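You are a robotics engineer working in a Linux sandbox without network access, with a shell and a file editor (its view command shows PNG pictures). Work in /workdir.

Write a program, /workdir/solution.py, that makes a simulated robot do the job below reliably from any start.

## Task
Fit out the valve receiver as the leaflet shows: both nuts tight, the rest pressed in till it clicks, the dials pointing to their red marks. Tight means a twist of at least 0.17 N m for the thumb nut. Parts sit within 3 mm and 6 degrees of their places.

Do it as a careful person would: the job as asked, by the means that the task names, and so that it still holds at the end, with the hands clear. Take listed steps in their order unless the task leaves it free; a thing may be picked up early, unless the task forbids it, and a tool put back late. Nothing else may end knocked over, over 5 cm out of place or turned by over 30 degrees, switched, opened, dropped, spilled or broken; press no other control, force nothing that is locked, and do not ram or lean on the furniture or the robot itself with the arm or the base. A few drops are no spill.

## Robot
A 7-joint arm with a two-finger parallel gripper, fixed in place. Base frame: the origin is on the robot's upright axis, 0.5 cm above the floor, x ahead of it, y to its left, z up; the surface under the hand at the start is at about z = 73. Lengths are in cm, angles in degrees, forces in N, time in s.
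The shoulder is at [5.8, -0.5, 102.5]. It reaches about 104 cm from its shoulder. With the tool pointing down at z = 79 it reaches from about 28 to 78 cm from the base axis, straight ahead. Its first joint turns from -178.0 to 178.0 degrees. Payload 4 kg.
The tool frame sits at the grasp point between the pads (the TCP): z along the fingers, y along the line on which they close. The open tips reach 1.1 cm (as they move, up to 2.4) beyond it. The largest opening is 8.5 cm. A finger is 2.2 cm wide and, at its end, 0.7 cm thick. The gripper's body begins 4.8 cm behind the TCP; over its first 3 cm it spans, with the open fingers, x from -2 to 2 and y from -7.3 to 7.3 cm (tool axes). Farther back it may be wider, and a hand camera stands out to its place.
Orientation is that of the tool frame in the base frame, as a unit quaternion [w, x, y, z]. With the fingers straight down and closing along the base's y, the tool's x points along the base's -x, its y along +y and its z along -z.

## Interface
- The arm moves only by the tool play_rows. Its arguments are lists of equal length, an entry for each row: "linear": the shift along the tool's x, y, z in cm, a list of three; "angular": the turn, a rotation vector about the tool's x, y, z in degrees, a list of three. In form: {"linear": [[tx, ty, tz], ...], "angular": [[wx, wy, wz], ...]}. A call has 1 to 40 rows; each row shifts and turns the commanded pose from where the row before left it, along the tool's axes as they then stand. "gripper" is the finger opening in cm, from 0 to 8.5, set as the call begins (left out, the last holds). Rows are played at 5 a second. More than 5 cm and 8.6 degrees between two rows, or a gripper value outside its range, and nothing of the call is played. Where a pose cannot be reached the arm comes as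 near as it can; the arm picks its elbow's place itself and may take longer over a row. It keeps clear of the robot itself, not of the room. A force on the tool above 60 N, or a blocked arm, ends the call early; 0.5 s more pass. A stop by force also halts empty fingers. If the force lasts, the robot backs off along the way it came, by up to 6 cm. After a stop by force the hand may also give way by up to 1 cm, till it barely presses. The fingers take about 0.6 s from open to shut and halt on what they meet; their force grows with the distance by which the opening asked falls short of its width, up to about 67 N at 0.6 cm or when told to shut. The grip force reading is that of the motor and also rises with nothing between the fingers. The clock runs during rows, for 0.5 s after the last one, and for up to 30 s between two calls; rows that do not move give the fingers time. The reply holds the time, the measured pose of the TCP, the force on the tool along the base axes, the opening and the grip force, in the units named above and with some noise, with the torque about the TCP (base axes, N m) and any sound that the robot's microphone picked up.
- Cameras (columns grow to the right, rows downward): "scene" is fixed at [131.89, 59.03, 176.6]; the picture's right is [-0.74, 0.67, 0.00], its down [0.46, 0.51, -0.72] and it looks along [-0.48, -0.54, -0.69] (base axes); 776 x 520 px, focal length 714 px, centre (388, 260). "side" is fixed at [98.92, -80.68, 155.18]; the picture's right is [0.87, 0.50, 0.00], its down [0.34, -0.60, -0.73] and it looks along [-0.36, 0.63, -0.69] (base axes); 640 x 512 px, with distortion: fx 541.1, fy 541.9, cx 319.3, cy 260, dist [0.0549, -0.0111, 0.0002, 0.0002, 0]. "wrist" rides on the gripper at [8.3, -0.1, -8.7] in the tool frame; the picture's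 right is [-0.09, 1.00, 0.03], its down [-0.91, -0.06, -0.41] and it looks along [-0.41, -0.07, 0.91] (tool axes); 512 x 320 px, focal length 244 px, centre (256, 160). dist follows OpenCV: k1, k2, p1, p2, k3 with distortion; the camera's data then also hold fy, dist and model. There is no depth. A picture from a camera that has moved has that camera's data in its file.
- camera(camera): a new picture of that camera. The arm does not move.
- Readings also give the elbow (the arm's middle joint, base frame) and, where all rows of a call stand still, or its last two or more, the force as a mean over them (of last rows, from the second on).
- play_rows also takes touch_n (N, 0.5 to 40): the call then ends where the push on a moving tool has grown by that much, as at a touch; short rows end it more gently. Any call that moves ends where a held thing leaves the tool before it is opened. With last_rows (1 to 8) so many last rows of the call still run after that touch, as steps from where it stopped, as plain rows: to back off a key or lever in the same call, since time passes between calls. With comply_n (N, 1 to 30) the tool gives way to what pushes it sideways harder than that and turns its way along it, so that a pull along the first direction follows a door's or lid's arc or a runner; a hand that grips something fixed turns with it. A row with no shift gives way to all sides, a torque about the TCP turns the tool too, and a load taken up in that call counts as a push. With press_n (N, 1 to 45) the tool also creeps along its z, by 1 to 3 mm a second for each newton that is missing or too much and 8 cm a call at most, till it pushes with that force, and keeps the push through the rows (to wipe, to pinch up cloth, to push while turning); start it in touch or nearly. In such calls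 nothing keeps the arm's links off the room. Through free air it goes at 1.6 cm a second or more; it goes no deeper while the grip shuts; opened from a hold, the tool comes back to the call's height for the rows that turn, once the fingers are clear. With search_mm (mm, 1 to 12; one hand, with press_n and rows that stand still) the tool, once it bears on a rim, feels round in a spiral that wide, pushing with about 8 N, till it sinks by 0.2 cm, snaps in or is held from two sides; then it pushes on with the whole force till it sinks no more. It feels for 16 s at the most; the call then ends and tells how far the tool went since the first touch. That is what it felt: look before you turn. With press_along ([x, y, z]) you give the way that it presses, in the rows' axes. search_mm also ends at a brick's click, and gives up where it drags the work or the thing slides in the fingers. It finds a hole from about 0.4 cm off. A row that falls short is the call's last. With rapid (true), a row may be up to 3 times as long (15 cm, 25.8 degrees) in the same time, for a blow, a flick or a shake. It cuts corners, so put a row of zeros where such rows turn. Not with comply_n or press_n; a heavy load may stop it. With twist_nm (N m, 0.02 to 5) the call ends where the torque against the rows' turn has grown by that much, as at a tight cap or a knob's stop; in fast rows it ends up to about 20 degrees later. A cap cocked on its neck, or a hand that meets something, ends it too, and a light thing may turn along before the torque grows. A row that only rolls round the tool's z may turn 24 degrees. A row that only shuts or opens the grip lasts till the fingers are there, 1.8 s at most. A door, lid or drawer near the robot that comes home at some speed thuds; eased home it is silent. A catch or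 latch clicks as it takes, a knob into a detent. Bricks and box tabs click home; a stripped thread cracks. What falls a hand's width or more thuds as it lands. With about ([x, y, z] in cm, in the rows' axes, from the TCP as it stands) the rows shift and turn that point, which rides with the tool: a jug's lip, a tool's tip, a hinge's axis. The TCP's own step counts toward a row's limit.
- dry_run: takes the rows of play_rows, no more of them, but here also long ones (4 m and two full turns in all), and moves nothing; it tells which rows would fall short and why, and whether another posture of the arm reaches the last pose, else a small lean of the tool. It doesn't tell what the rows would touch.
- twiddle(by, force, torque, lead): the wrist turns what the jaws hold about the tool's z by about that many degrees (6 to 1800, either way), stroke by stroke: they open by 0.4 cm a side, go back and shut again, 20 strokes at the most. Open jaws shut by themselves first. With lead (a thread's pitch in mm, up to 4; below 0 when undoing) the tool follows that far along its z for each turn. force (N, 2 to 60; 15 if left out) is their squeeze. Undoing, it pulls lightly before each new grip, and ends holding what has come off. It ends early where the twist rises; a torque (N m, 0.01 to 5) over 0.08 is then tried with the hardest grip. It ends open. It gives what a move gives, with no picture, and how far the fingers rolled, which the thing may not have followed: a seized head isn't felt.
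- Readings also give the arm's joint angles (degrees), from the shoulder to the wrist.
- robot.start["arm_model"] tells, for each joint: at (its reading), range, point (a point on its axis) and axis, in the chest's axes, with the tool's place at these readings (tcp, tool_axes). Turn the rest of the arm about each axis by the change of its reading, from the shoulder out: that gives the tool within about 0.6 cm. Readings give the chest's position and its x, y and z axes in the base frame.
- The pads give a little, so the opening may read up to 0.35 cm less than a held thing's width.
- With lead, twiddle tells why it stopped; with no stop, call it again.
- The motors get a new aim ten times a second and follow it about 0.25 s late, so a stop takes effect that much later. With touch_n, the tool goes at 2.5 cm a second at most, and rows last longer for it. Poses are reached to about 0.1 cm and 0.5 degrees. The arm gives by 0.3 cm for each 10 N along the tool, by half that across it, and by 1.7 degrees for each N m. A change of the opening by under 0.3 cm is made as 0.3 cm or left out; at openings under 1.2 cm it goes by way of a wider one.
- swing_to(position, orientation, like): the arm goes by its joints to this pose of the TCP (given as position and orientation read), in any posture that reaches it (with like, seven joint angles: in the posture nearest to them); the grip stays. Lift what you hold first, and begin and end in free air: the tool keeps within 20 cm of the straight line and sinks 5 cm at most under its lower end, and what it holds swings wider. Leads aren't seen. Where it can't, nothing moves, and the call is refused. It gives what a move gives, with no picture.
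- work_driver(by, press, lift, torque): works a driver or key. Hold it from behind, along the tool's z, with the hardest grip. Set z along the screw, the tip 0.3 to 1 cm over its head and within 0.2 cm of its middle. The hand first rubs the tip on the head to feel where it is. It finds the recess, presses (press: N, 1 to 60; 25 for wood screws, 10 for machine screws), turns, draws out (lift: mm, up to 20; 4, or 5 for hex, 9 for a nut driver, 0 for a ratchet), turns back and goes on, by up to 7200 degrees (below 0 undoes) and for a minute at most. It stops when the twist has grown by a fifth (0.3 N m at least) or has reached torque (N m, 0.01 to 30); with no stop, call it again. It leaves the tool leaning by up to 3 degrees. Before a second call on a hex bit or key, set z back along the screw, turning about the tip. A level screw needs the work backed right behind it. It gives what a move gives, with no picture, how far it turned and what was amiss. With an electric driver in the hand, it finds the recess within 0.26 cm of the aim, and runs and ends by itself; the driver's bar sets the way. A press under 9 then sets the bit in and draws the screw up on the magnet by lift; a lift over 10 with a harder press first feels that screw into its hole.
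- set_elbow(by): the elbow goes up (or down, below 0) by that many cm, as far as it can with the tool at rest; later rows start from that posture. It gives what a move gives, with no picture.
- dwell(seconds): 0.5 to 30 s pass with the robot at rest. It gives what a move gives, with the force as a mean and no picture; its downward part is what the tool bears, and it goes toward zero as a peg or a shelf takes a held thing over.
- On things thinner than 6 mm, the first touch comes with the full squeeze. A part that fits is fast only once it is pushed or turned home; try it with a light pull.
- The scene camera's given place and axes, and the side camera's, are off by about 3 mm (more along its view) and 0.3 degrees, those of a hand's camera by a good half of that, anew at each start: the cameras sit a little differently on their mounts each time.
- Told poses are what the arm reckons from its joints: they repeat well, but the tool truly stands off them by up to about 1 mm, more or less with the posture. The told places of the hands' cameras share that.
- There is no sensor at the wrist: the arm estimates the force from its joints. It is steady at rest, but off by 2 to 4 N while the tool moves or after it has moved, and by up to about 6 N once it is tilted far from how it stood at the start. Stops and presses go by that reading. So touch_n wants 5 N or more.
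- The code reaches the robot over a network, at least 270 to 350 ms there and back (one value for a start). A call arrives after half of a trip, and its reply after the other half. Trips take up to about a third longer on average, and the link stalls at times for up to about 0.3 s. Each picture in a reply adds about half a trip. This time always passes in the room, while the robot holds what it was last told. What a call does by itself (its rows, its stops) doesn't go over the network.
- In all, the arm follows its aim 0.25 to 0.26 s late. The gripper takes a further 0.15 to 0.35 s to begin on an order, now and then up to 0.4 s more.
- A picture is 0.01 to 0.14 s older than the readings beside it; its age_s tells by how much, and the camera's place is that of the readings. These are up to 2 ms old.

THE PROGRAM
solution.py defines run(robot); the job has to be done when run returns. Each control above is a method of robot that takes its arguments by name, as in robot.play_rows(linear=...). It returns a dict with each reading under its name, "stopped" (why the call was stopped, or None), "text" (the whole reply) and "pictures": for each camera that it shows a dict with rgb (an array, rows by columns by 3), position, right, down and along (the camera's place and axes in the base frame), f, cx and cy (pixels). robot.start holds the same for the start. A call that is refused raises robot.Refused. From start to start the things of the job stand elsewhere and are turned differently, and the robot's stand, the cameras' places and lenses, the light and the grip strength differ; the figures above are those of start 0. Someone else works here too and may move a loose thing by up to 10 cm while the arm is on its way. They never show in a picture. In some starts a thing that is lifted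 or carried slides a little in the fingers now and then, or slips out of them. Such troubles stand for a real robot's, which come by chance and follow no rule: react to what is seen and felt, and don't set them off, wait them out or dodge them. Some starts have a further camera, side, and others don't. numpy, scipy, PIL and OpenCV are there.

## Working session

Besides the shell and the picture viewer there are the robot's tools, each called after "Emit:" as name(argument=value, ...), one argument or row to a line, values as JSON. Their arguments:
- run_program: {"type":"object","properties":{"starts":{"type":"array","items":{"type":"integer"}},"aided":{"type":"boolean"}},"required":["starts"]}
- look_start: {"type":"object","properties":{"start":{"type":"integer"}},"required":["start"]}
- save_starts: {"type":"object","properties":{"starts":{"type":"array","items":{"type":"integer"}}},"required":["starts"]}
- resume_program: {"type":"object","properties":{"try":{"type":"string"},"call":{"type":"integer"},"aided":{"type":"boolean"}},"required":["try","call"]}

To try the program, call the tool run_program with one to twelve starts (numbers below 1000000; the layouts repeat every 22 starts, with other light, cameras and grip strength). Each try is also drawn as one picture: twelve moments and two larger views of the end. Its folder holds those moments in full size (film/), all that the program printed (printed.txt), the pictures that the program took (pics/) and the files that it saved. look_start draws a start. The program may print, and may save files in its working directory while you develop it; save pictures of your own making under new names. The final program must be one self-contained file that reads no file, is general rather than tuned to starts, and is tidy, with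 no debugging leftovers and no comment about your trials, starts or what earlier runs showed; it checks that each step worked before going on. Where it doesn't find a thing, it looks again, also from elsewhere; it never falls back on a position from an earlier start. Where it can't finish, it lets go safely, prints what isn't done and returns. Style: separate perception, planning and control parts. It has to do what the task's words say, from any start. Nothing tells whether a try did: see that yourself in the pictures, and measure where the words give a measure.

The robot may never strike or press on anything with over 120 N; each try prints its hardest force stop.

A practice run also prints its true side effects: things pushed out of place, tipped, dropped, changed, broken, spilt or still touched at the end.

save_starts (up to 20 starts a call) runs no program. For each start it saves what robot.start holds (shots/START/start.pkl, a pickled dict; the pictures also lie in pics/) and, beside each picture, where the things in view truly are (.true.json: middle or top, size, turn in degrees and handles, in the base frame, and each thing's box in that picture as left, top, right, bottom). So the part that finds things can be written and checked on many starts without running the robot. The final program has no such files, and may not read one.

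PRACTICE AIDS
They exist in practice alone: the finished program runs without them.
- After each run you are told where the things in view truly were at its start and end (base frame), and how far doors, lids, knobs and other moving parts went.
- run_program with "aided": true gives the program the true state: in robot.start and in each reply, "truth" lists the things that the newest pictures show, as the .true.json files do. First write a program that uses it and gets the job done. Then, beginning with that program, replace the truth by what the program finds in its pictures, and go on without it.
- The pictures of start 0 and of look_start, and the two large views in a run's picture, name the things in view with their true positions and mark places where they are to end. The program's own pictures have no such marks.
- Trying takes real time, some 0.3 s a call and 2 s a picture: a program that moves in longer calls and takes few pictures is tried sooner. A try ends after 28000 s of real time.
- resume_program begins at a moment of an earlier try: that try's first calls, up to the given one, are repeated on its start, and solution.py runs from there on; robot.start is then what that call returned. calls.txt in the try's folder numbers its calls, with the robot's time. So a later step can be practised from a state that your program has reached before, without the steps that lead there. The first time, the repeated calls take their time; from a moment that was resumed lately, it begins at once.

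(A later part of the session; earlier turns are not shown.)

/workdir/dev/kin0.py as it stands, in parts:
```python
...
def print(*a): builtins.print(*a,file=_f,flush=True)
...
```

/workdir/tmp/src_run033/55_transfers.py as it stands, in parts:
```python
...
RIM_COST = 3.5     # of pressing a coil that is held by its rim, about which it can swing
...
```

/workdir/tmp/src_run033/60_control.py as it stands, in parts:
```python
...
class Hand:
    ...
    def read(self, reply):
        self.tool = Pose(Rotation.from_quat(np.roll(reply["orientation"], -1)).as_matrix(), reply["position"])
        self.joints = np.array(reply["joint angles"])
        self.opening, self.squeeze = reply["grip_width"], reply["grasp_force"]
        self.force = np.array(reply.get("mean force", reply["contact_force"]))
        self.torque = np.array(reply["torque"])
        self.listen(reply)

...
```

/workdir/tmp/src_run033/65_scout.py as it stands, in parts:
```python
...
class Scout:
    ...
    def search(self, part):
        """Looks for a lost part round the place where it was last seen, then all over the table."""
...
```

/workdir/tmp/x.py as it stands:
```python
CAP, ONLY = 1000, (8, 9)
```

View /workdir/tmp/a.png

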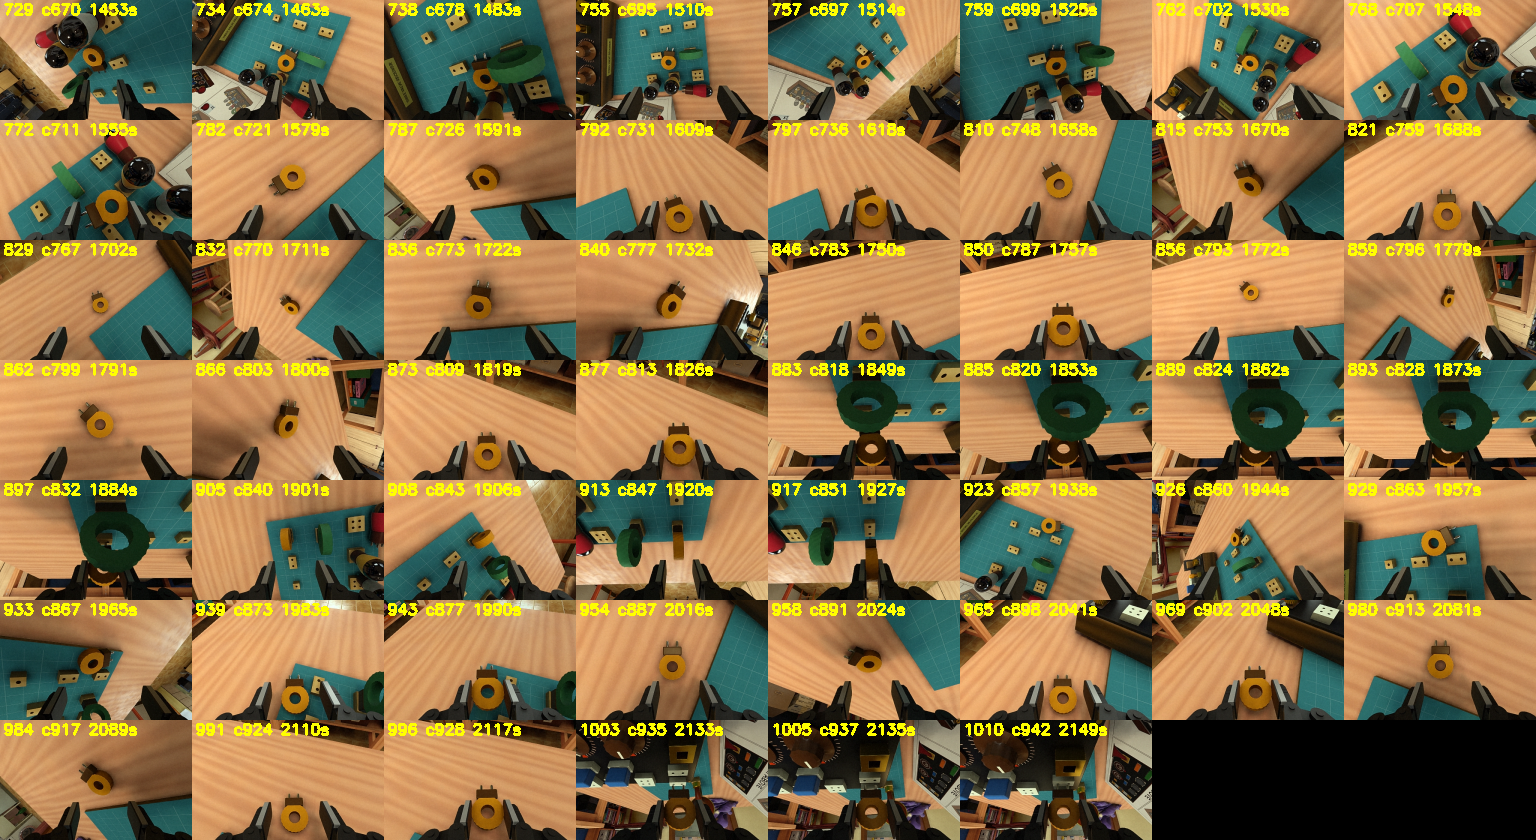

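```bash
cd /workdir && grep -h slipped runs/030*/printed.txt runs/033*/printed.txt | sort | uniq -c; grep -h "Setback" runs/030*/printed.txt $(ls runs/033*/printed.txt | grep -v 310) | grep -v slipped | sort | uniq -c; cat > dev/coilstat.py <<'E'
import re,glob
for f in sorted(glob.glob('/workdir/runs/0*/log.txt')):
    run=int(f.split('/')[-2][:3])
    if run not in (24,28,32,34):continue
    txt=open(f).read()
    for seg in re.split(r'\n(?===)',txt):
        if 'orange coil attempt' not in seg[:40]:continue
        m=re.search(r'plan (\w+) ([\d.]+) lean ([\d.]+) (\[.*?\]) ',seg);w=re.search(r'g ([\d.]+) ([\d.]+) q.*\nwidth ([\d.]+) for ([\d.]+)',seg)
        if not(m and w):continue
        sl='slipped' in seg
        where=''
        if sl:
            where='lift' if '_lifted' not in seg else 'press' if 'poke' in seg or '_seat' in seg else 'carry'
        print(f.split('/')[-2],m[1][:3],m[2],'lean',m[3],re.sub(' +',' ',m[4]),'w',w[3],w[4][:4],'F',w[2],'SLIP '+where if sl else '', 'SLID' if 'SLID' in seg else '','nohome' if 'not go home' in seg else '')
E
python dev/coilstat.py | awk '$5>40' | cut -c1-100
```

```text
      3 Setback with the condenser: it slipped out of the fingers.
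      4 Setback with the green coil: it slipped out of the fingers.
      3 Setback with the horn: it slipped out of the fingers.
     10 Setback with the orange coil: it slipped out of the fingers.
      4 Setback with the pilot light: it slipped out of the fingers.
      2 Setback with the red valve: it slipped out of the fingers.
      1 Setback with the thumb nut: it slipped out of the fingers.
      1 The condenser is not done: it slipped out of the fingers.
      1 Setback with the condenser: it has moved.
      2 Setback with the condenser: no clear way for the arm.
      2 Setback with the condenser: the fingers did not get hold of it.
      2 Setback with the condenser: there is no way to take it.
      1 Setback with the gold valve: no clear way for the arm.
      1 Setback with the green coil: it did not go home.
      4 Setback with the horn: it is nowhere to be seen.
      1 Setback with the orange coil: it did not go home.
      6 Setback with the orange coil: there is no way to take it.
      5 Setback with the pilot light: it has moved.
      1 Setback with the thumb nut: it did not go home.
      5 Setback with the thumb nut: it is not between the fingers.
      1 Setback with the transformer: it has moved.
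024_start71 dir 2.8 lean 59.0 [-0.75 -0. 1.67] w 3.91 4.0 F 44.5   
024_start72 dir 3.5 lean 46.0 [-0.75 -0. 1.92] w 3.88 4.0 F 87.0   
024_start74 dir 2.9 lean 44.0 [0.75 0. 1.89] w 4.18 4.2 F 85.2   
024_start76 dir 2.8 lean 50.0 [-0.75 -0. 1.91] w 4.0 4.1 F 78.3   
024_start81 dir 2.8 lean 50.0 [-0.75 -0. 1.92] w 3.87 4.0 F 80.5   
024_start84 dir 2.8 lean 57.0 [-0.75 -0. 1.89] w 4.17 4.2 F 85.9   
024_start85 dir 3.0 lean 44.0 [0.75 0. 1.91] w 4.09 4.1 F 91.8   
024_start87 dir 2.2 lean 48.0 [-0.4 -0. 1.64] w 4.08 4.2 F 81.2   
028_start101 dir 2.6 lean 57.0 [-0.75 -0. 1.66] w 3.99 4.1 F 17.5   
028_start102 dir 2.7 lean 57.0 [-0.75 -0. 1.67] w 3.87 4.0 F 17.8   
028_start105 dir 3.0 lean 59.0 [-0.75 -0. 1.93] w 3.89 3.9 F 18.5   
028_start88 dir 2.6 lean 57.0 [-0.75 -0. 1.64] w 4.12 4.2 F 21.1   
028_start89 dir 3.1 lean 44.0 [0.75 0. 1.92] w 3.96 4.0 F 20.2   
028_start90 dir 4.2 lean 45.0 [-0.75 -0. 2.14] w 4.12 4.2 F 18.3   
028_start91 rel 4.0 lean 44.0 [0.75 0. 1.91] w 4.04 4.1 F 16.2 SLIP lift  
028_start91 rel 4.1 lean 44.0 [-0.75 -0. 1.91] w 4.04 4.1 F 16.9   
028_start91 rel 4.0 lean 44.0 [0.75 0. 1.91] w 4.04 4.1 F 17.0   
028_start92 rel 6.5 lean 42.0 [0. 0. 1.03] w 5.92 5.9 F 47.6   
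028_start92 dir 3.0 lean 46.0 [-0.75 -0. 1.92] w 3.92 4.0 F 23.8   
028_start95 dir 2.8 lean 51.0 [-0.75 -0. 1.91] w 4.05 4.1 F 45.0   
028_start97 dir 2.7 lean 57.0 [-0.75 -0. 1.64] w 4.07 4.2 F 16.3   
032_start54 rel 3.7 lean 57.0 [-0.75 -0. 1.66] w 4.0 4.1 F 40.3   
032_start57 rel 3.9 lean 57.0 [-0.75 -0. 1.91] w 4.0 4.1 F 17.6   
032_start59 rel 5.4 lean 57.0 [-0.75 -0. 2.17] w 3.73 4.0 F 15.7   
032_start61 rel 4.4 lean 57.0 [-0.75 -0. 1.92] w 3.89 4.0 F 16.5   
032_start61 dir 7.0 lean 57.0 [-0.75 -0. 2.17] w 3.89 4.0 F 17.0   
032_start62 rel 5.7 lean 57.0 [-0.75 -0. 1.64] w 3.97 4.2 F 21.6   
032_start63 rel 4.5 lean 50.0 [-0.4 -0. 2.16] w 4.07 4.1 F 16.0 SLIP carry  
032_start66 rel 3.7 lean 57.0 [-0.75 -0. 1.64] w 4.11 4.2 F 18.5   
032_start67 rel 4.2 lean 57.0 [-0.75 -0. 1.67] w 3.96 4.0 F 17.3   
032_start69 rel 4.2 lean 57.0 [-0.75 -0. 1.66] w 4.06 4.1 F 20.4   
```

```bash
cd /workdir && cat src/55_transfers.py
```

```text
# ======================================================================================
# Planning: how to hold a part so that it can be both taken and put in its place
# ======================================================================================

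# By how much the fingers may open beyond a part's width, with the room wanted round them and the cost.
CLEARANCES = [(0.45, 0.0, 1.5), (0.9, 0.15, 0.5), (1.8, 0.35, 0.0)]
# How far the finger tips reach past the middle of a pinch, and how far to its side the pads stand.
PAD_PLACES = np.array([(1.3, 0), (0.9, 0), *product((0.6, 0.35, 0.1), (0, -0.4, 0.4, -0.75, 0.75)), (-0.15, 0)])
POOR_GRIP = 0.6    # the cost of a grip above which the pads get little of a part
RELAY_COST = 1.0
RIM_COST = 3.5     # of pressing a coil that is held by its rim, about which it can swing
HOVER = 3.0
EYE = np.array([[8.3, 0, -8.7]])    # about where the wrist camera sits on the hand


def fits_in_hand(points, shifts, width):
    """For each shift of some points in the tool frame, whether they can come in from ahead without meeting the hand."""
    low, high = hand_blocks(width).swapaxes(0, 1)
    sideways = np.abs(points[:, 1:2])
    point, block = np.nonzero((sideways > low[:, 1] + 0.1) & (sideways < high[:, 1] + 0.5) & (points[:, 2:] < high[:, 2] + 0.5))
    x, _, z = np.moveaxis(points[point] + shifts[:, None], -1, 0)
    return ~((x > low[block, 0]) & (x < high[block, 0]) & (z < high[block, 2])).any(1)


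class Grips:
    """Ways to hold a part: tool poses in its frame, and the pinches' middles in the tool frame."""

    def __init__(self, tools, contacts, widths, waisted, costs, period):
        self.tools, self.contacts, self.widths, self.costs = tools, contacts, widths, costs
        self.waisted = waisted    # whether the part is wider elsewhere than between the pads
        self.twins = [Pose(turn(Z * angle)) for angle in range(0, 360, period or 15)]

    @classmethod
    def along(cls, part, lines, down, leans, period, breadth=1.05):
        """Grips that close along lines (pinch, axis, cost) on all within a breadth of them, the tool leaning about each."""
        columns, skin = [], part.shape.skin(0.4)[0]
        depths, sides = PAD_PLACES.T
        for pinch, axis, cost in lines:
            point = pinch.point * part.shape.scale
            offsets = part.shape.cloud - point
            along = offsets @ axis
            near = along[dot(offsets, offsets) - along ** 2 < breadth ** 2]
            width, middle = round(np.ptp(near) + 0.05, 1), (near.min() + near.max()) / 2
            if width > 8.0:
                continue
            wider = offsets[np.abs(along - middle) > width / 2 + 0.04][::3]
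            contacts = np.c_[sides, 0 * sides, tip_reach(width) - depths]
            costs = cost + 0.7 * (1.3 - depths) ** 2 + 4 * np.maximum(0.35 - depths, 0) ** 2 + 0.5 * np.abs(sides)
            for ahead in turn(np.outer(leans, axis)) @ unit(down - axis * (axis @ down)):
                R = np.c_[np.cross(axis, ahead), axis, ahead]
                x, _, z = (wider @ R).T[..., None]
                good = ~((np.abs(x + sides) < 1.1) & (z < depths) & (z > depths - 3.75)).any(0)
                good &= bool(pinch.axes) | (depths + 0.55 * abs(ahead[2]) > 0.3)
                good[good] = fits_in_hand((skin - point - axis * middle) @ R, contacts[good], width)
                columns.append([np.asarray(column)[good] for column in (
                    [R] * len(good), point + axis * middle - contacts @ R.T, contacts, [width] * len(good),
                    [len(wider) > 0] * len(good), costs)])
        R, t, *others = map(np.concatenate, zip(*columns))
        return cls(Poses(R, t), *others, period)

    @classmethod
    def firm(cls, part, roll):
        """The grips in which a part stays as it is. Those in which it hides its foot from the camera cost more."""
        fan = [level(roll + angle) for angle in range(0, part.kind.period or 15, 15)]
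        lines = [(pinch, axis, pinch.cost)
                 for pinch in part.kind.pinches if np.isfinite(pinch.cost) for axis in pinch.axes or fan]
        leans = [0] + [side * a for a in (12, 24, 33, 40, 46, 55, 65, 78, 90, 105, 120, 140, 180) for side in (1, -1)]
        grips = cls.along(part, lines, -Z, leans, part.kind.period)
        eyes = grips.tools(EYE)[:, 0]
        if part.kind in VALVES:
            grips.costs += 0.6 * np.clip((55 - angle_between(eyes, Z)) / 20, 0, 1)
        if part.kind is HORN:
            grips.costs += 1.5 * part.shape.hides(np.tile(-1.2 * X, (len(eyes), 1)), eyes) * (eyes[:, 2] > 4)
        return grips

    @classmethod
    def makeshift(cls, part, loose):
        """Grips from any side, for getting a part out of an awkward place; it may turn in them, most in loose ones."""
        lines, tilts = [], range(-35, 36, 7) if loose else range(-28, 29, 14)
        for pinch, angle, tilt in product(part.kind.pinches, range(0, 360, 15), tilts):
            axis = unit(level(angle) + Z * np.tan(np.radians(tilt))) @ part.pose.R
            skew = np.arccos(min(np.abs(np.array(pinch.axes) @ axis).max() if pinch.axes else norm(axis[:2]), 1))
            if skew < 0.3 or part.kind is not HORN:
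                lines.append((pinch, axis, 1 + 1.5 * skew + min(pinch.cost, 1.5)))
        up, leans = part.pose.R[2], (0, -14, 14, -28, 28, -42, 42, -52, 52, -62, 62)
        lines += [(replace(pinch, point=pinch.point + 0.4 * up), axis, cost + 2) for pinch, axis, cost in lines if loose]
        return cls.along(part, lines, -up, leans, 360, 1.7 if loose else 1.05)

    @classmethod
    def atop(cls, part):
        """The ways of setting the tips of the shut fingers on a part's top."""
        spins, leans = np.array(list(product(range(0, 360, 15), range(-48, 49, 12)))).T
        R, nothing = turn(np.outer(spins, Z)) @ turn(np.outer(180 + leans, Y)), np.zeros(len(leans))
        contacts = np.outer(-np.sign(leans), X) + Z * tip_reach(0)
        return cls(Poses(R, Z * part.shape.bounds[1] - dot(R, contacts[:, None])), contacts, nothing, nothing > 0, nothing, 360)

    @classmethod
    def present(cls, part, hold):
        """The one grip in which a part is being held."""
        return cls(Poses.of([hold.pose.inverse]), hold.contact[None], np.array([round(hold.width, 1)]),
                   np.ptp(hold.pose(part.shape.vertices), axis=0)[1:2] > hold.width + 0.4, np.zeros(1), part.kind.period)


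def backed(tool, distance):
    return tool.shifted(-distance * tool.axis)


def way_out(tool):
    """The way up that slides the pads along themselves."""
    return unit(Z - tool.R[:, 1] * tool.R[2, 1])


def roll_of(part, hold):
    """The heading, in a part's own frame, of the line across it that is to be level while it lies."""
    if hold:
        return heading(hold.pose.R[1])
    return heading(np.cross(part.pose.R[2], Z)) if abs(part.pose.axis[2]) < 0.9 else 0


@dataclass
class Stance:
    """Where the hand takes or leaves a part, and how far it may open there."""
    cost: float
    part: Pose = None
    hold: Hold = None
    wrist_way: int = 0
    opening: float = 0.0
    back: float = 0.0     # how far the hand has to draw back along its fingers before it can rise
    direct: bool = True

    def __bool__(self):
        return bool(np.isfinite(self.cost))

    @property
    def tool(self):
        return self.part @ self.hold.pose.inverse


class Site:
    """A place of a part, and what each of the wanted grips costs there. Care weighs a leaning tool and a blocked view."""

    def __init__(self, room, part, pose, grips, care, wanted=True):
        self.room, self.pose, self.grips = room, pose, grips
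        self.tools = Poses.of([pose @ twin @ grips.tools for twin in grips.twins])
        self.widths = np.tile(grips.widths, len(grips.twins))
        self.around = room.close_up(pose(part.shape.middle))
        self.itself = Relief(lambda grid: 0 * grid[..., 2], pose(part.shape.cloud), pose(part.shape.middle), 9, 0.1)
        leans, tilts = angle_between(self.tools.axis, -Z), self.tools.R[:, 2, 1]
        possible = np.resize(wanted, len(leans)) & (leans < 92) & (np.abs(tilts) < 0.6)
        self.all_costs = np.where(possible, care * (leans / 45) ** 2 + 6 * tilts ** 2, np.inf)
        sight_lines = pose.t + unit(self.tools(EYE) - pose.t) * np.arange(2.5, 11, 0.7)[:, None]
        self.all_costs += min(care, 1) ** 2 * (self.around.gaps(sight_lines, 0.0) < 0)
        for tool in part.tried:
            self.all_costs += 2 * np.exp(-3 * ((self.tools.R - tool.R) ** 2).sum((1, 2)) - norm(self.tools.t - tool.t) / 2)
        self.ways, (self.openings, self.backs) = np.zeros(len(leans), int), np.zeros((2, len(leans)))
        for more_costs in (self.posture_costs, self.pad_costs, self.body_costs, self.approach_costs):
            chosen = np.flatnonzero(np.isfinite(self.all_costs))
            for width in set(self.widths[chosen]):
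                group = chosen[self.widths[chosen] == width]
                for batch in np.array_split(group, len(group) // 500 + 1):
                    self.all_costs[batch] += more_costs(batch, width)
        self.costs = self.all_costs.reshape(len(grips.twins), -1).min(0)

    def posture_costs(self, batch, _):
        arm, tools = self.room.arm, self.tools[batch]
        low, high, aloft = map(arm.postures, (tools, tools.shifted(Z * HOVER), arm.raised(tools, 12)))
        costs = np.where(np.abs(high - low).max(-1) < 40, np.maximum(strain(low), strain(high)), np.inf)
        costs += 2.5 * (np.isinf(strain(aloft)) | (np.abs(aloft - high).max(-1) > 70))
        self.ways[batch] = costs.argmin(0)
        return np.where(self.room.arm_gaps(low[0]) > 0.5, costs.min(0), np.inf)

    def pad_costs(self, batch, width):
        tools, costs = self.tools[batch], np.full(len(batch), np.inf)
        gaps = self.around.gaps(tools(hand_points(width)[0]), 0.0)
        fitting = np.flatnonzero(gaps > 0.08)
        for extra, margin, cost in CLEARANCES:
            opening = min(round(width + extra, 2), 8.5)
            fitting = fitting[self.around.gaps(tools[fitting](hand_points(opening)[0]), margin) > 0.08]
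            costs[fitting], self.openings[batch[fitting]] = cost, opening
        return costs + 2 * np.maximum(0.3 - gaps, 0)

    def body_costs(self, batch, width):
        points = self.tools[batch](hand_points(min(round(width + 0.9, 1), 8.5))[1])
        cramped = self.room.relief.gaps(points, 1.0) < 0.7
        self.openings[batch[cramped]] = np.minimum(self.openings[batch[cramped]], width + 0.9)
        return np.where(self.room.relief.gaps(points, 0.4) > 0.2, 0.8 * cramped, np.inf)

    def approach_costs(self, batch, width):
        """Where the part overhangs the hand, that has to come in along its fingers."""
        costs, (pads, body) = np.full(len(batch), np.inf), hand_points(min(round(width + 0.9, 1), 8.5))
        for back in (0, 1.5, 3, 5):
            left = np.flatnonzero(np.isinf(costs))
            tools, waisted = backed(self.tools[batch[left]], back), self.grips.waisted[batch[left] % len(self.grips.costs)]
            clear = (self.itself.gaps(tools(body), 0.1) > 0.2) & ~(waisted & (self.itself.gaps(tools(pads), 0.2) < 0))
            if back:
                clear &= (self.around.gaps(tools(pads), 0.0) > 0.08) & (self.room.relief.gaps(tools(body), 0.4) > 0.2)
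                self.openings[batch[left]] = np.minimum(self.openings[batch[left]], width + 0.9)
            costs[left[clear]], self.backs[batch[left]] = 0.5 * np.sqrt(back), back
        return costs

    def stance(self, index, cost):
        grips = self.grips
        twin, grip = divmod(index, len(grips.costs))
        hold = Hold(grips.tools[grip].inverse, grips.contacts[grip], grips.widths[grip], grips.costs[grip])
        return Stance(cost, self.pose @ grips.twins[twin], hold, self.ways[index], self.openings[index], self.backs[index])

    def best(self, other_costs=0.0):
        """The stance for the grip that costs least, together with what it costs elsewhere."""
        costs = self.grips.costs + self.costs + other_costs
        grip = costs.argmin()
        return self.stance(self.all_costs[grip::len(costs)].argmin() * len(costs) + grip, costs[grip])


class Planner:
    """Plans the way of one part to its seat: straight there, or by a place where it is laid down and taken anew."""

    def __init__(self, arm, bench, part, hold=None):
        self.bench, self.part, self.seat = bench, part, bench.seat(part)
        self.room = Room(arm, bench, part)
        self.hold, self.roll = hold, roll_of(part, hold)
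        self.firm = Grips.firm(part, self.roll)
        self.lying = turn(part.kind.rests[0]) @ turn(Z * -self.roll * part.kind.is_round)
        self.goal = self.at_seat(self.firm)

    def site(self, pose, grips, care=0.5, wanted=True):
        return Site(self.room, self.part, pose, grips, care, wanted)

    def at_seat(self, grips):
        site = self.site(self.seat, grips, 4 if self.part.kind is NUT else 1)
        site.costs += RIM_COST * (self.part.kind in COILS) * (grips.widths > 3)
        return site

    def free_spots(self, count):
        """Level places in easy reach with much room round them; for a part that can roll, on the board if possible."""
        bench, shoulder = self.bench, self.room.arm.shoulder
        grid = bench.board(level_grid((0, -6, 0), (42, 18), 1.0)).reshape(-1, 3)
        grid[:, 2] = bench.ground(grid)
        size = self.part.shape.radius + 1
        rings = grid[:, None] + circle(size, 12)
        even = (np.ptp(bench.ground(rings), axis=1) < 0.1) & bench.on_table(grid[:, None] + circle(size + 6, 12)).all(1)
        scores = sum(self.room.relief.gaps(grid[:, None], size + margin) > -height
                     for margin, height in ((0, 0.1), (1.5, 0.1), (3, 1), (5, 2), (8, 4), (12, 8)))
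        scores = np.where(even & (self.room.relief.gaps(grid[:, None], size - 0.5) > -0.1), scores, -np.inf)
        scores += 3 * self.part.kind.is_round * (grid[:, 2] > bench.table) - np.abs(norm((grid - shoulder)[:, :2]) - 52) / 5
        return strongest([find for find in zip(scores, grid) if np.isfinite(find[0])], 8, count)

    def rated(self, poses, onward):
        """Poses, each with the cost of taking the part there and going on, which each firm grip does at its own cost."""
        wanted = self.firm.costs + onward < min(self.firm.costs + onward) + 6
        costs = [self.site(pose, self.firm, wanted=wanted).best(onward).cost for pose in poses]
        return sorted(zip(costs, poses), key=first)

    @cached_property
    def relays(self):
        """Rated poses in which the part may be laid down on its way."""
        poses = self.laid_out(np.eye(3) if self.part.kind in (TRANSFORMER, NUT, DIAL) else self.lying)
        by_holders = [self.site(pose, self.firm).costs + cost + RELAY_COST for cost, pose in self.holders]
        return self.rated(poses, np.min([self.goal.costs, *by_holders], 0))

    @cached_property
    def holders(self):
        """Rated poses in those of the board's holders in which there is room for the part."""
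        body = self.part.shape.cloud[self.part.shape.cloud[:, 2] > 0.3]
        return self.rated([pose for pose in self.bench.holders(self.part.kind)
                           if self.room.close_up(pose.t).gaps(pose(body), 0.1) > -0.35], self.goal.costs + 1.5)

    def detours(self):
        """Worse poses to leave the part in: tipped, so that it drops into a relay's pose, or halfway turned over."""
        tips = turn([0 * Z] + [level(side) * tip for tip in (25, 45) for side in range(0, 360, 45)])
        detours = [(cost + 6 * (1 - R[2, 2]), self.grounded(R @ pose.R, pose(self.part.shape.middle)).shifted(Z * 0.7))
                   for cost, pose in self.relays[:8] for R in tips]
        return detours + [(8, pose.shifted(Z * 0.3)) for pose in self.laid_out(self.lying) if self.part.pose.axis[2] < -0.8]

    def grounded(self, R, spot):
        """The pose with these axes in which the part touches the ground at a spot."""
        pose = Pose(R, spot) @ Pose(t=-self.part.shape.middle)
        return pose.shifted(Z * (self.bench.ground(spot) - pose(self.part.shape.vertices)[:, 2].min()))

    def laid_out(self, rest):
        """Poses at free places in which the part is turned as in this rest, with any heading."""
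        return [self.grounded(R @ rest, spot) for spot in self.free_spots(4) for R in turn(np.outer(range(0, 360, 30), Z))]

    def by_relay(self, relays, grips, costs_so_far, to_beat):
        """The best site for laying the part down and the cost of going on from there, if it beats a cost."""
        best = None
        for onward, pose in sorted(relays, key=first):
            if onward + (grips.costs + costs_so_far).min() / 2 + 0.3 >= to_beat:
                break
            site = self.site(pose, grips, wanted=np.isfinite(costs_so_far))
            cost = onward + site.best(costs_so_far).cost / 2
            if cost < to_beat:
                best, to_beat = site, cost
        return best, to_beat

    def taking(self, aside=False):
        """The stance for taking the part, to its seat or only aside."""
        def better(source, relays):
            relay, cost = self.by_relay(relays, source.grips, source.costs, best.cost - RELAY_COST)
            log('   relay %.1f' % cost, relay and relay.pose.t, relay and relay.pose.R[2], source is firm)  #dbg
            return replace(source.best(relay.costs), cost=cost + RELAY_COST, direct=False) if relay else best

        firm = self.site(self.part.pose, self.firm)
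        best = Stance(np.inf) if aside else firm.best(self.goal.costs)
        if best.cost > 4:
            best = better(firm, self.relays + ([] if aside else self.holders))
        if best.cost < 5.5:
            return best
        makeshift = self.site(self.part.pose, Grips.makeshift(self.part, loose=False))
        if not (firm.best() or makeshift.best()):
            makeshift = self.site(self.part.pose, Grips.makeshift(self.part, loose=True))
        best = better(makeshift, self.relays)
        if not best and (anyhow := firm.best() or makeshift.best()):
            detours = self.detours()
            best = better(firm, detours) or better(makeshift, detours) or replace(anyhow, direct=False)
        return best

    def seating(self, taken):
        """The stance for putting the part into its seat as it is held, unless it had better be taken anew."""
        def best(hold):
            return self.at_seat(Grips.present(self.part, hold)).best(self.hold.cost)

        stance, change = best(self.hold), self.hold.pose @ taken.hold.pose.inverse
        if not taken.direct:
            return stance if stance.cost < 4 else Stance(np.inf)
        as_planned = norm(change(self.hold.contact) - self.hold.contact) < 0.4 and norm(turn_vector(change.R)) < 6
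        return best(taken.hold) if as_planned and not stance else stance

    def laying_down(self, anyhow):
        """The stance for laying the held part down: well for taking it again, or just as it hangs."""
        def best(relays, drops, holders=()):
            for drop in drops:
                raised = [*holders, *((cost, pose.shifted(Z * drop)) for cost, pose in relays)]
                if site := self.by_relay(raised, Grips.present(self.part, self.hold), np.zeros(1), np.inf)[0]:
                    return site.best()
            return Stance(np.inf)

        if anyhow:
            return best([(0, pose) for pose in self.laid_out(self.part.pose.R)], (0, 0.3, 0.8, 2))
        return best(self.relays, (0, 0.3), self.holders if np.isfinite(self.hold.cost) else ()) or best(self.detours(), (0, 0.3))

    def raking(self):
        """How the shut fingers can push the part to a better place: their pose, the wrist way and the shift; or None."""
        def awkwardness(shift):
            end = part.middle + shift
            return (min(self.site(part.pose.shifted(shift), self.firm).best().cost, 8) - norm(shift) / 10
                    + max(norm((end - room.arm.shoulder)[:2]) - 65, 0) / 2
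                    + sum(room.relief.gaps(end[None], margin) < -10 for margin in np.arange(4, 11, 0.5)))

        part, room, options = self.part, self.room, []
        body, as_it_lies = part.pose(part.shape.skin(0.3)[0]), awkwardness(0 * Z)
        scene = Relief(room.ground, np.vstack([room.points, part.pose(part.shape.cloud)]), part.middle, 16, 0.1)
        for way, length in product(map(level, range(0, 360, 20)), (1.5, 3, 6, 9)):
            path = body + way * np.arange(0.5, length + 0.1, 0.5)[:, None, None]
            if room.close_up(part.middle).gaps(path, 0.0).min() > -0.4 and self.bench.on_table(part.middle + way * (length + 6)):
                options.append((awkwardness(way * length), way * length))
        shifts = [shift for cost, shift in sorted(options, key=first) if cost < as_it_lies]
        return next(filter(None, (self.push(body, scene, shift) for shift in shifts)), None)

    def push(self, body, scene, shift):
        """The pose and wrist way from which the shut fingers can give the part a shift, and their own shift; or None."""
        room, middle, way, (pads, rest) = self.room, self.part.middle, unit(shift), hand_points(0)
        R = np.array([turn(level(side) * lean) @ turn(Z * roll) @ turn(Y * 180) for lean in (0, 20, 35, 50, 62, 72)
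                      for side in range(0, 360 if lean else 1, 20) for roll in range(0, 360, 30)])
        tips, height = Poses(R, np.zeros((len(R), 3)))(pads), np.ptp(body[:, 2])
        low = tips[..., 2] - tips[..., 2].min(1, keepdims=True) < height
        noses = (tips * low[..., None]).sum(1) / low.sum(1, keepdims=True)
        behind = np.where(low, (tips - noses[:, None]) @ way, 0).max(1) + ((middle - body) @ way).max() + 0.5
        places = middle - noses - np.outer(behind, way)
        places[:, 2] = body[:, 2].min() - tips[..., 2].min(1)
        lifts = np.maximum(0.25 - scene.gaps(tips + places[:, None], 0.1), 0.25)
        start, halfway, end = (Poses(R, places + np.outer(lifts, Z) + (shift + way / 2) * share) for share in (0, 0.5, 1))
        before, after = room.arm.postures(start), room.arm.postures(end)
        clear = (lifts < 0.6 * height) & (room.arm_gaps(before[0]) > 0.5) & (np.abs(after - before).max(-1) < 60)
        for tools in (start, halfway, end):
            clear &= (room.close_up(middle).gaps(tools(pads), 0.0) > 0.1) & (room.relief.gaps(tools(rest), 0.4) > 0.3)
        costs = np.where(clear, np.maximum(strain(before), strain(after)) + 2 * lifts + R[:, 2, 2], np.inf)
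        wrist_way, index = np.unravel_index(costs.argmin(), costs.shape)
        return (start[index], wrist_way, shift + way / 2) if np.isfinite(costs.min()) else None

    def pushing(self):
        """The stance for pressing on the part in its seat with shut fingers."""
        return replace(self.site(self.seat, Grips.atop(self.part), 2).best(), opening=0)

    def stroke(self):
        """The stance at which the longest easy stroke for turning a seated nut begins, and its angle."""
        site, twins = self.goal, len(self.firm.twins)
        costs = site.all_costs.reshape(twins, -1)
        joints = self.room.arm.postures(site.tools)[site.ways, np.arange(len(site.ways))].reshape(twins, -1, 7)
        smooth = np.abs(joints - np.roll(joints, 1, 0)).max(-1) < 35
        best, worst = (np.inf, 0, 0), costs
        for steps in range(1, 12):
            worst = np.where(np.roll(smooth, steps - 1, 0), np.maximum(worst, np.roll(costs, steps, 0)), np.inf)
            total = worst / 3 + self.firm.costs + 5 * np.abs(self.firm.contacts[:, 0]) + 14 / steps
            best = min(best, (total.min(), total.argmin(), steps))
        cost, index, steps = best
        return site.stance(index, cost), 15 * steps
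```

```bash
cd /workdir && W=192 C=8 python dev/strip.py 33_314 1480 2640 | tail -1
```

```text
101 pictures 282 282
```

View /workdir/tmp/a.png

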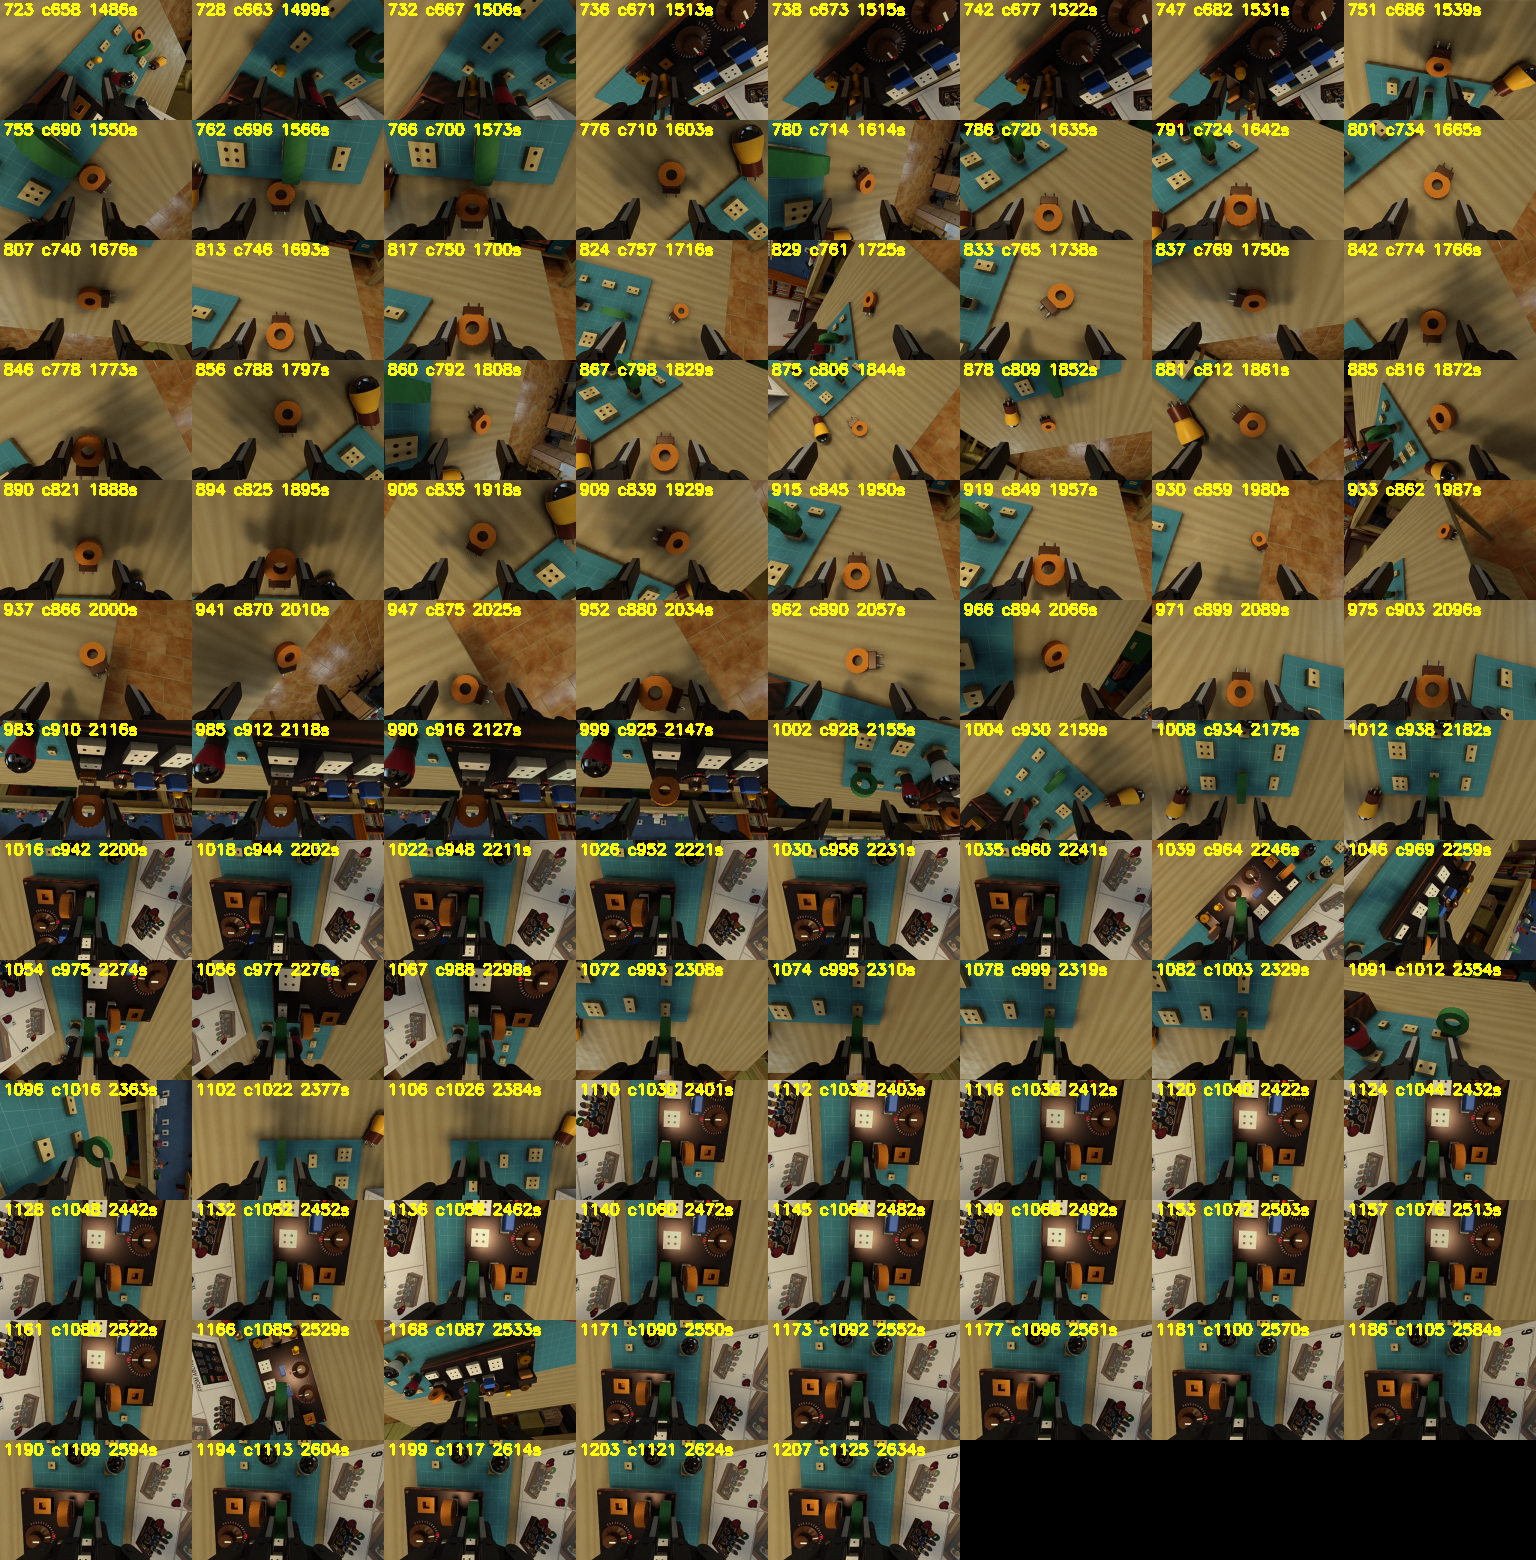

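```bash
cd /workdir
echo "CAP, ONLY = 800, (8,)" > tmp/x.py && python dev/build.py tmp/x.py; grep -n "def squeezed" -A22 src/40_perception.py; grep -n "def refit_hold" -A36 src/40_perception.py
```

```text
2926 lines
117:def squeezed(part, hold):
118-    """The pose in the hand into which the closing pads bring a part; None if they get no firm hold of it."""
119-    closing, scale = hold.pose.R[1], part.shape.scale
120-    gaps = [norm(hold.pose(pinch.point * scale) - hold.contact) for pinch in part.kind.pinches]
121-    lines = [(pinch, side * axis) for pinch, gap in zip(part.kind.pinches, gaps) if gap == min(gaps)
122-             for axis in pinch.axes or [unit(closing * [1, 1, 0])] for side in (1, -1)]
123-    pinch, axis = max(lines, key=lambda line: line[1] @ closing)
124-    if angle_between(axis, closing) > 25 or np.isinf(pinch.cost):
125-        return None
126-    pose = hold.pose.turned(turn_onto(hold.pose.R @ axis, Y), hold.contact)
127-    return pose.shifted(-Y * pose(pinch.point * scale)[1])
128-
129-
130-def refit_hold(part, hold, view):
131-    """Measures how a part sits in the hand; returns the quality of the fit and whether the part has slid."""
132-    def fitted(start, slide, tip):
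133-        along = unit(start.axis * [1, 0, 1] + Z * 1e-6)
134-        frame = Pose(np.c_[np.cross(Y, along), Y, along], hold.contact)
135-        doubt = [slide, 0.05, slide, min(tip, 1.5), tip, 0.01 if part.kind.is_round else min(tip, 1.5), 0.015]
136-        fit = fit_edges(part.shape, start, views, doubt, frame=frame)
137-        eye = views[0].camera.t
138-        as_seen = Pose(fit.pose.R, eye + (fit.pose.t - eye) / fit.growth)
139-        tipped = angle_between(fit.pose.axis, hold.expected.axis) / hold.doubt
130:def refit_hold(part, hold, view):
131-    """Measures how a part sits in the hand; returns the quality of the fit and whether the part has slid."""
132-    def fitted(start, slide, tip):
133-        along = unit(start.axis * [1, 0, 1] + Z * 1e-6)
134-        frame = Pose(np.c_[np.cross(Y, along), Y, along], hold.contact)
135-        doubt = [slide, 0.05, slide, min(tip, 1.5), tip, 0.01 if part.kind.is_round else min(tip, 1.5), 0.015]
136-        fit = fit_edges(part.shape, start, views, doubt, frame=frame)
137-        eye = views[0].camera.t
138-        as_seen = Pose(fit.pose.R, eye + (fit.pose.t - eye) / fit.growth)
139-        tipped = angle_between(fit.pose.axis, hold.expected.axis) / hold.doubt
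140-        shifted = norm(fit.pose(hold.expected.inverse(hold.contact)) - hold.contact)
141-        return quality(part.shape, as_seen, views) - min(0.016 * tipped, 0.2) - 0.1 * shifted, fit.pose
142-
143-    views = [view.from_tool()]
144-    mark, hold.pose = fitted(hold.expected, 0.06, hold.doubt)
145-    across_sight = unit(np.cross(Y, hold.contact - views[0].camera.t))
146-    others = [fitted(hold.expected.shifted(across_sight * slide), 0.08, 3) for slide in (-0.7, -0.35, 0.35, 0.7)]
147-    if mark < CLEAR:
148-        others += [fitted(hold.expected.turned(turn(Y * tip), hold.contact), 0.08, 5) for tip in (-36, -24, -12, 12, 24, 36)]
149-    if max(mark, *(other_mark for other_mark, _ in others)) < FOUND:
150-        others += [fitted(fit_roughly(part.shape, [hold.pose], views, [0.5, 0.05, 0.5], [spread, 25, spread])[1], 0.3, 8)
151-                   for spread in (2, 15)]
152-    other_mark, other = max(others, key=first)
153-    slid = other_mark > max(mark + 0.2, FOUND)
154-    change = hold.pose @ hold.expected.inverse; far = other @ hold.expected.inverse  #dbg
155-    log('hold q %.2f' % mark, change(hold.contact) - hold.contact, turn_vector(change.R), 'other %.2f' % other_mark, far(hold.contact) - hold.contact, turn_vector(far.R), 'SLID' * bool(slid))  #dbg
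156-    if slid:
157-        mark, hold.pose, hold.expected, hold.doubt = other_mark, other, other, Hold.doubt
158-    x, _, z = hold.pose(np.array([pinch.point for pinch in part.kind.pinches]) * part.shape.scale).T
159-    if np.maximum(np.abs(x) - 1.1, z - tip_reach(hold.width)).min() > 0.3:    # it is at the very edge of the pads
160-        hold.cost = np.inf
161-        log('at pad edge')  #dbg
162-    part.pose = view.tool @ hold.pose
163-    return mark, slid
164-
165-
166-def follow(shape, pose, views, near, tilt, screens):
```

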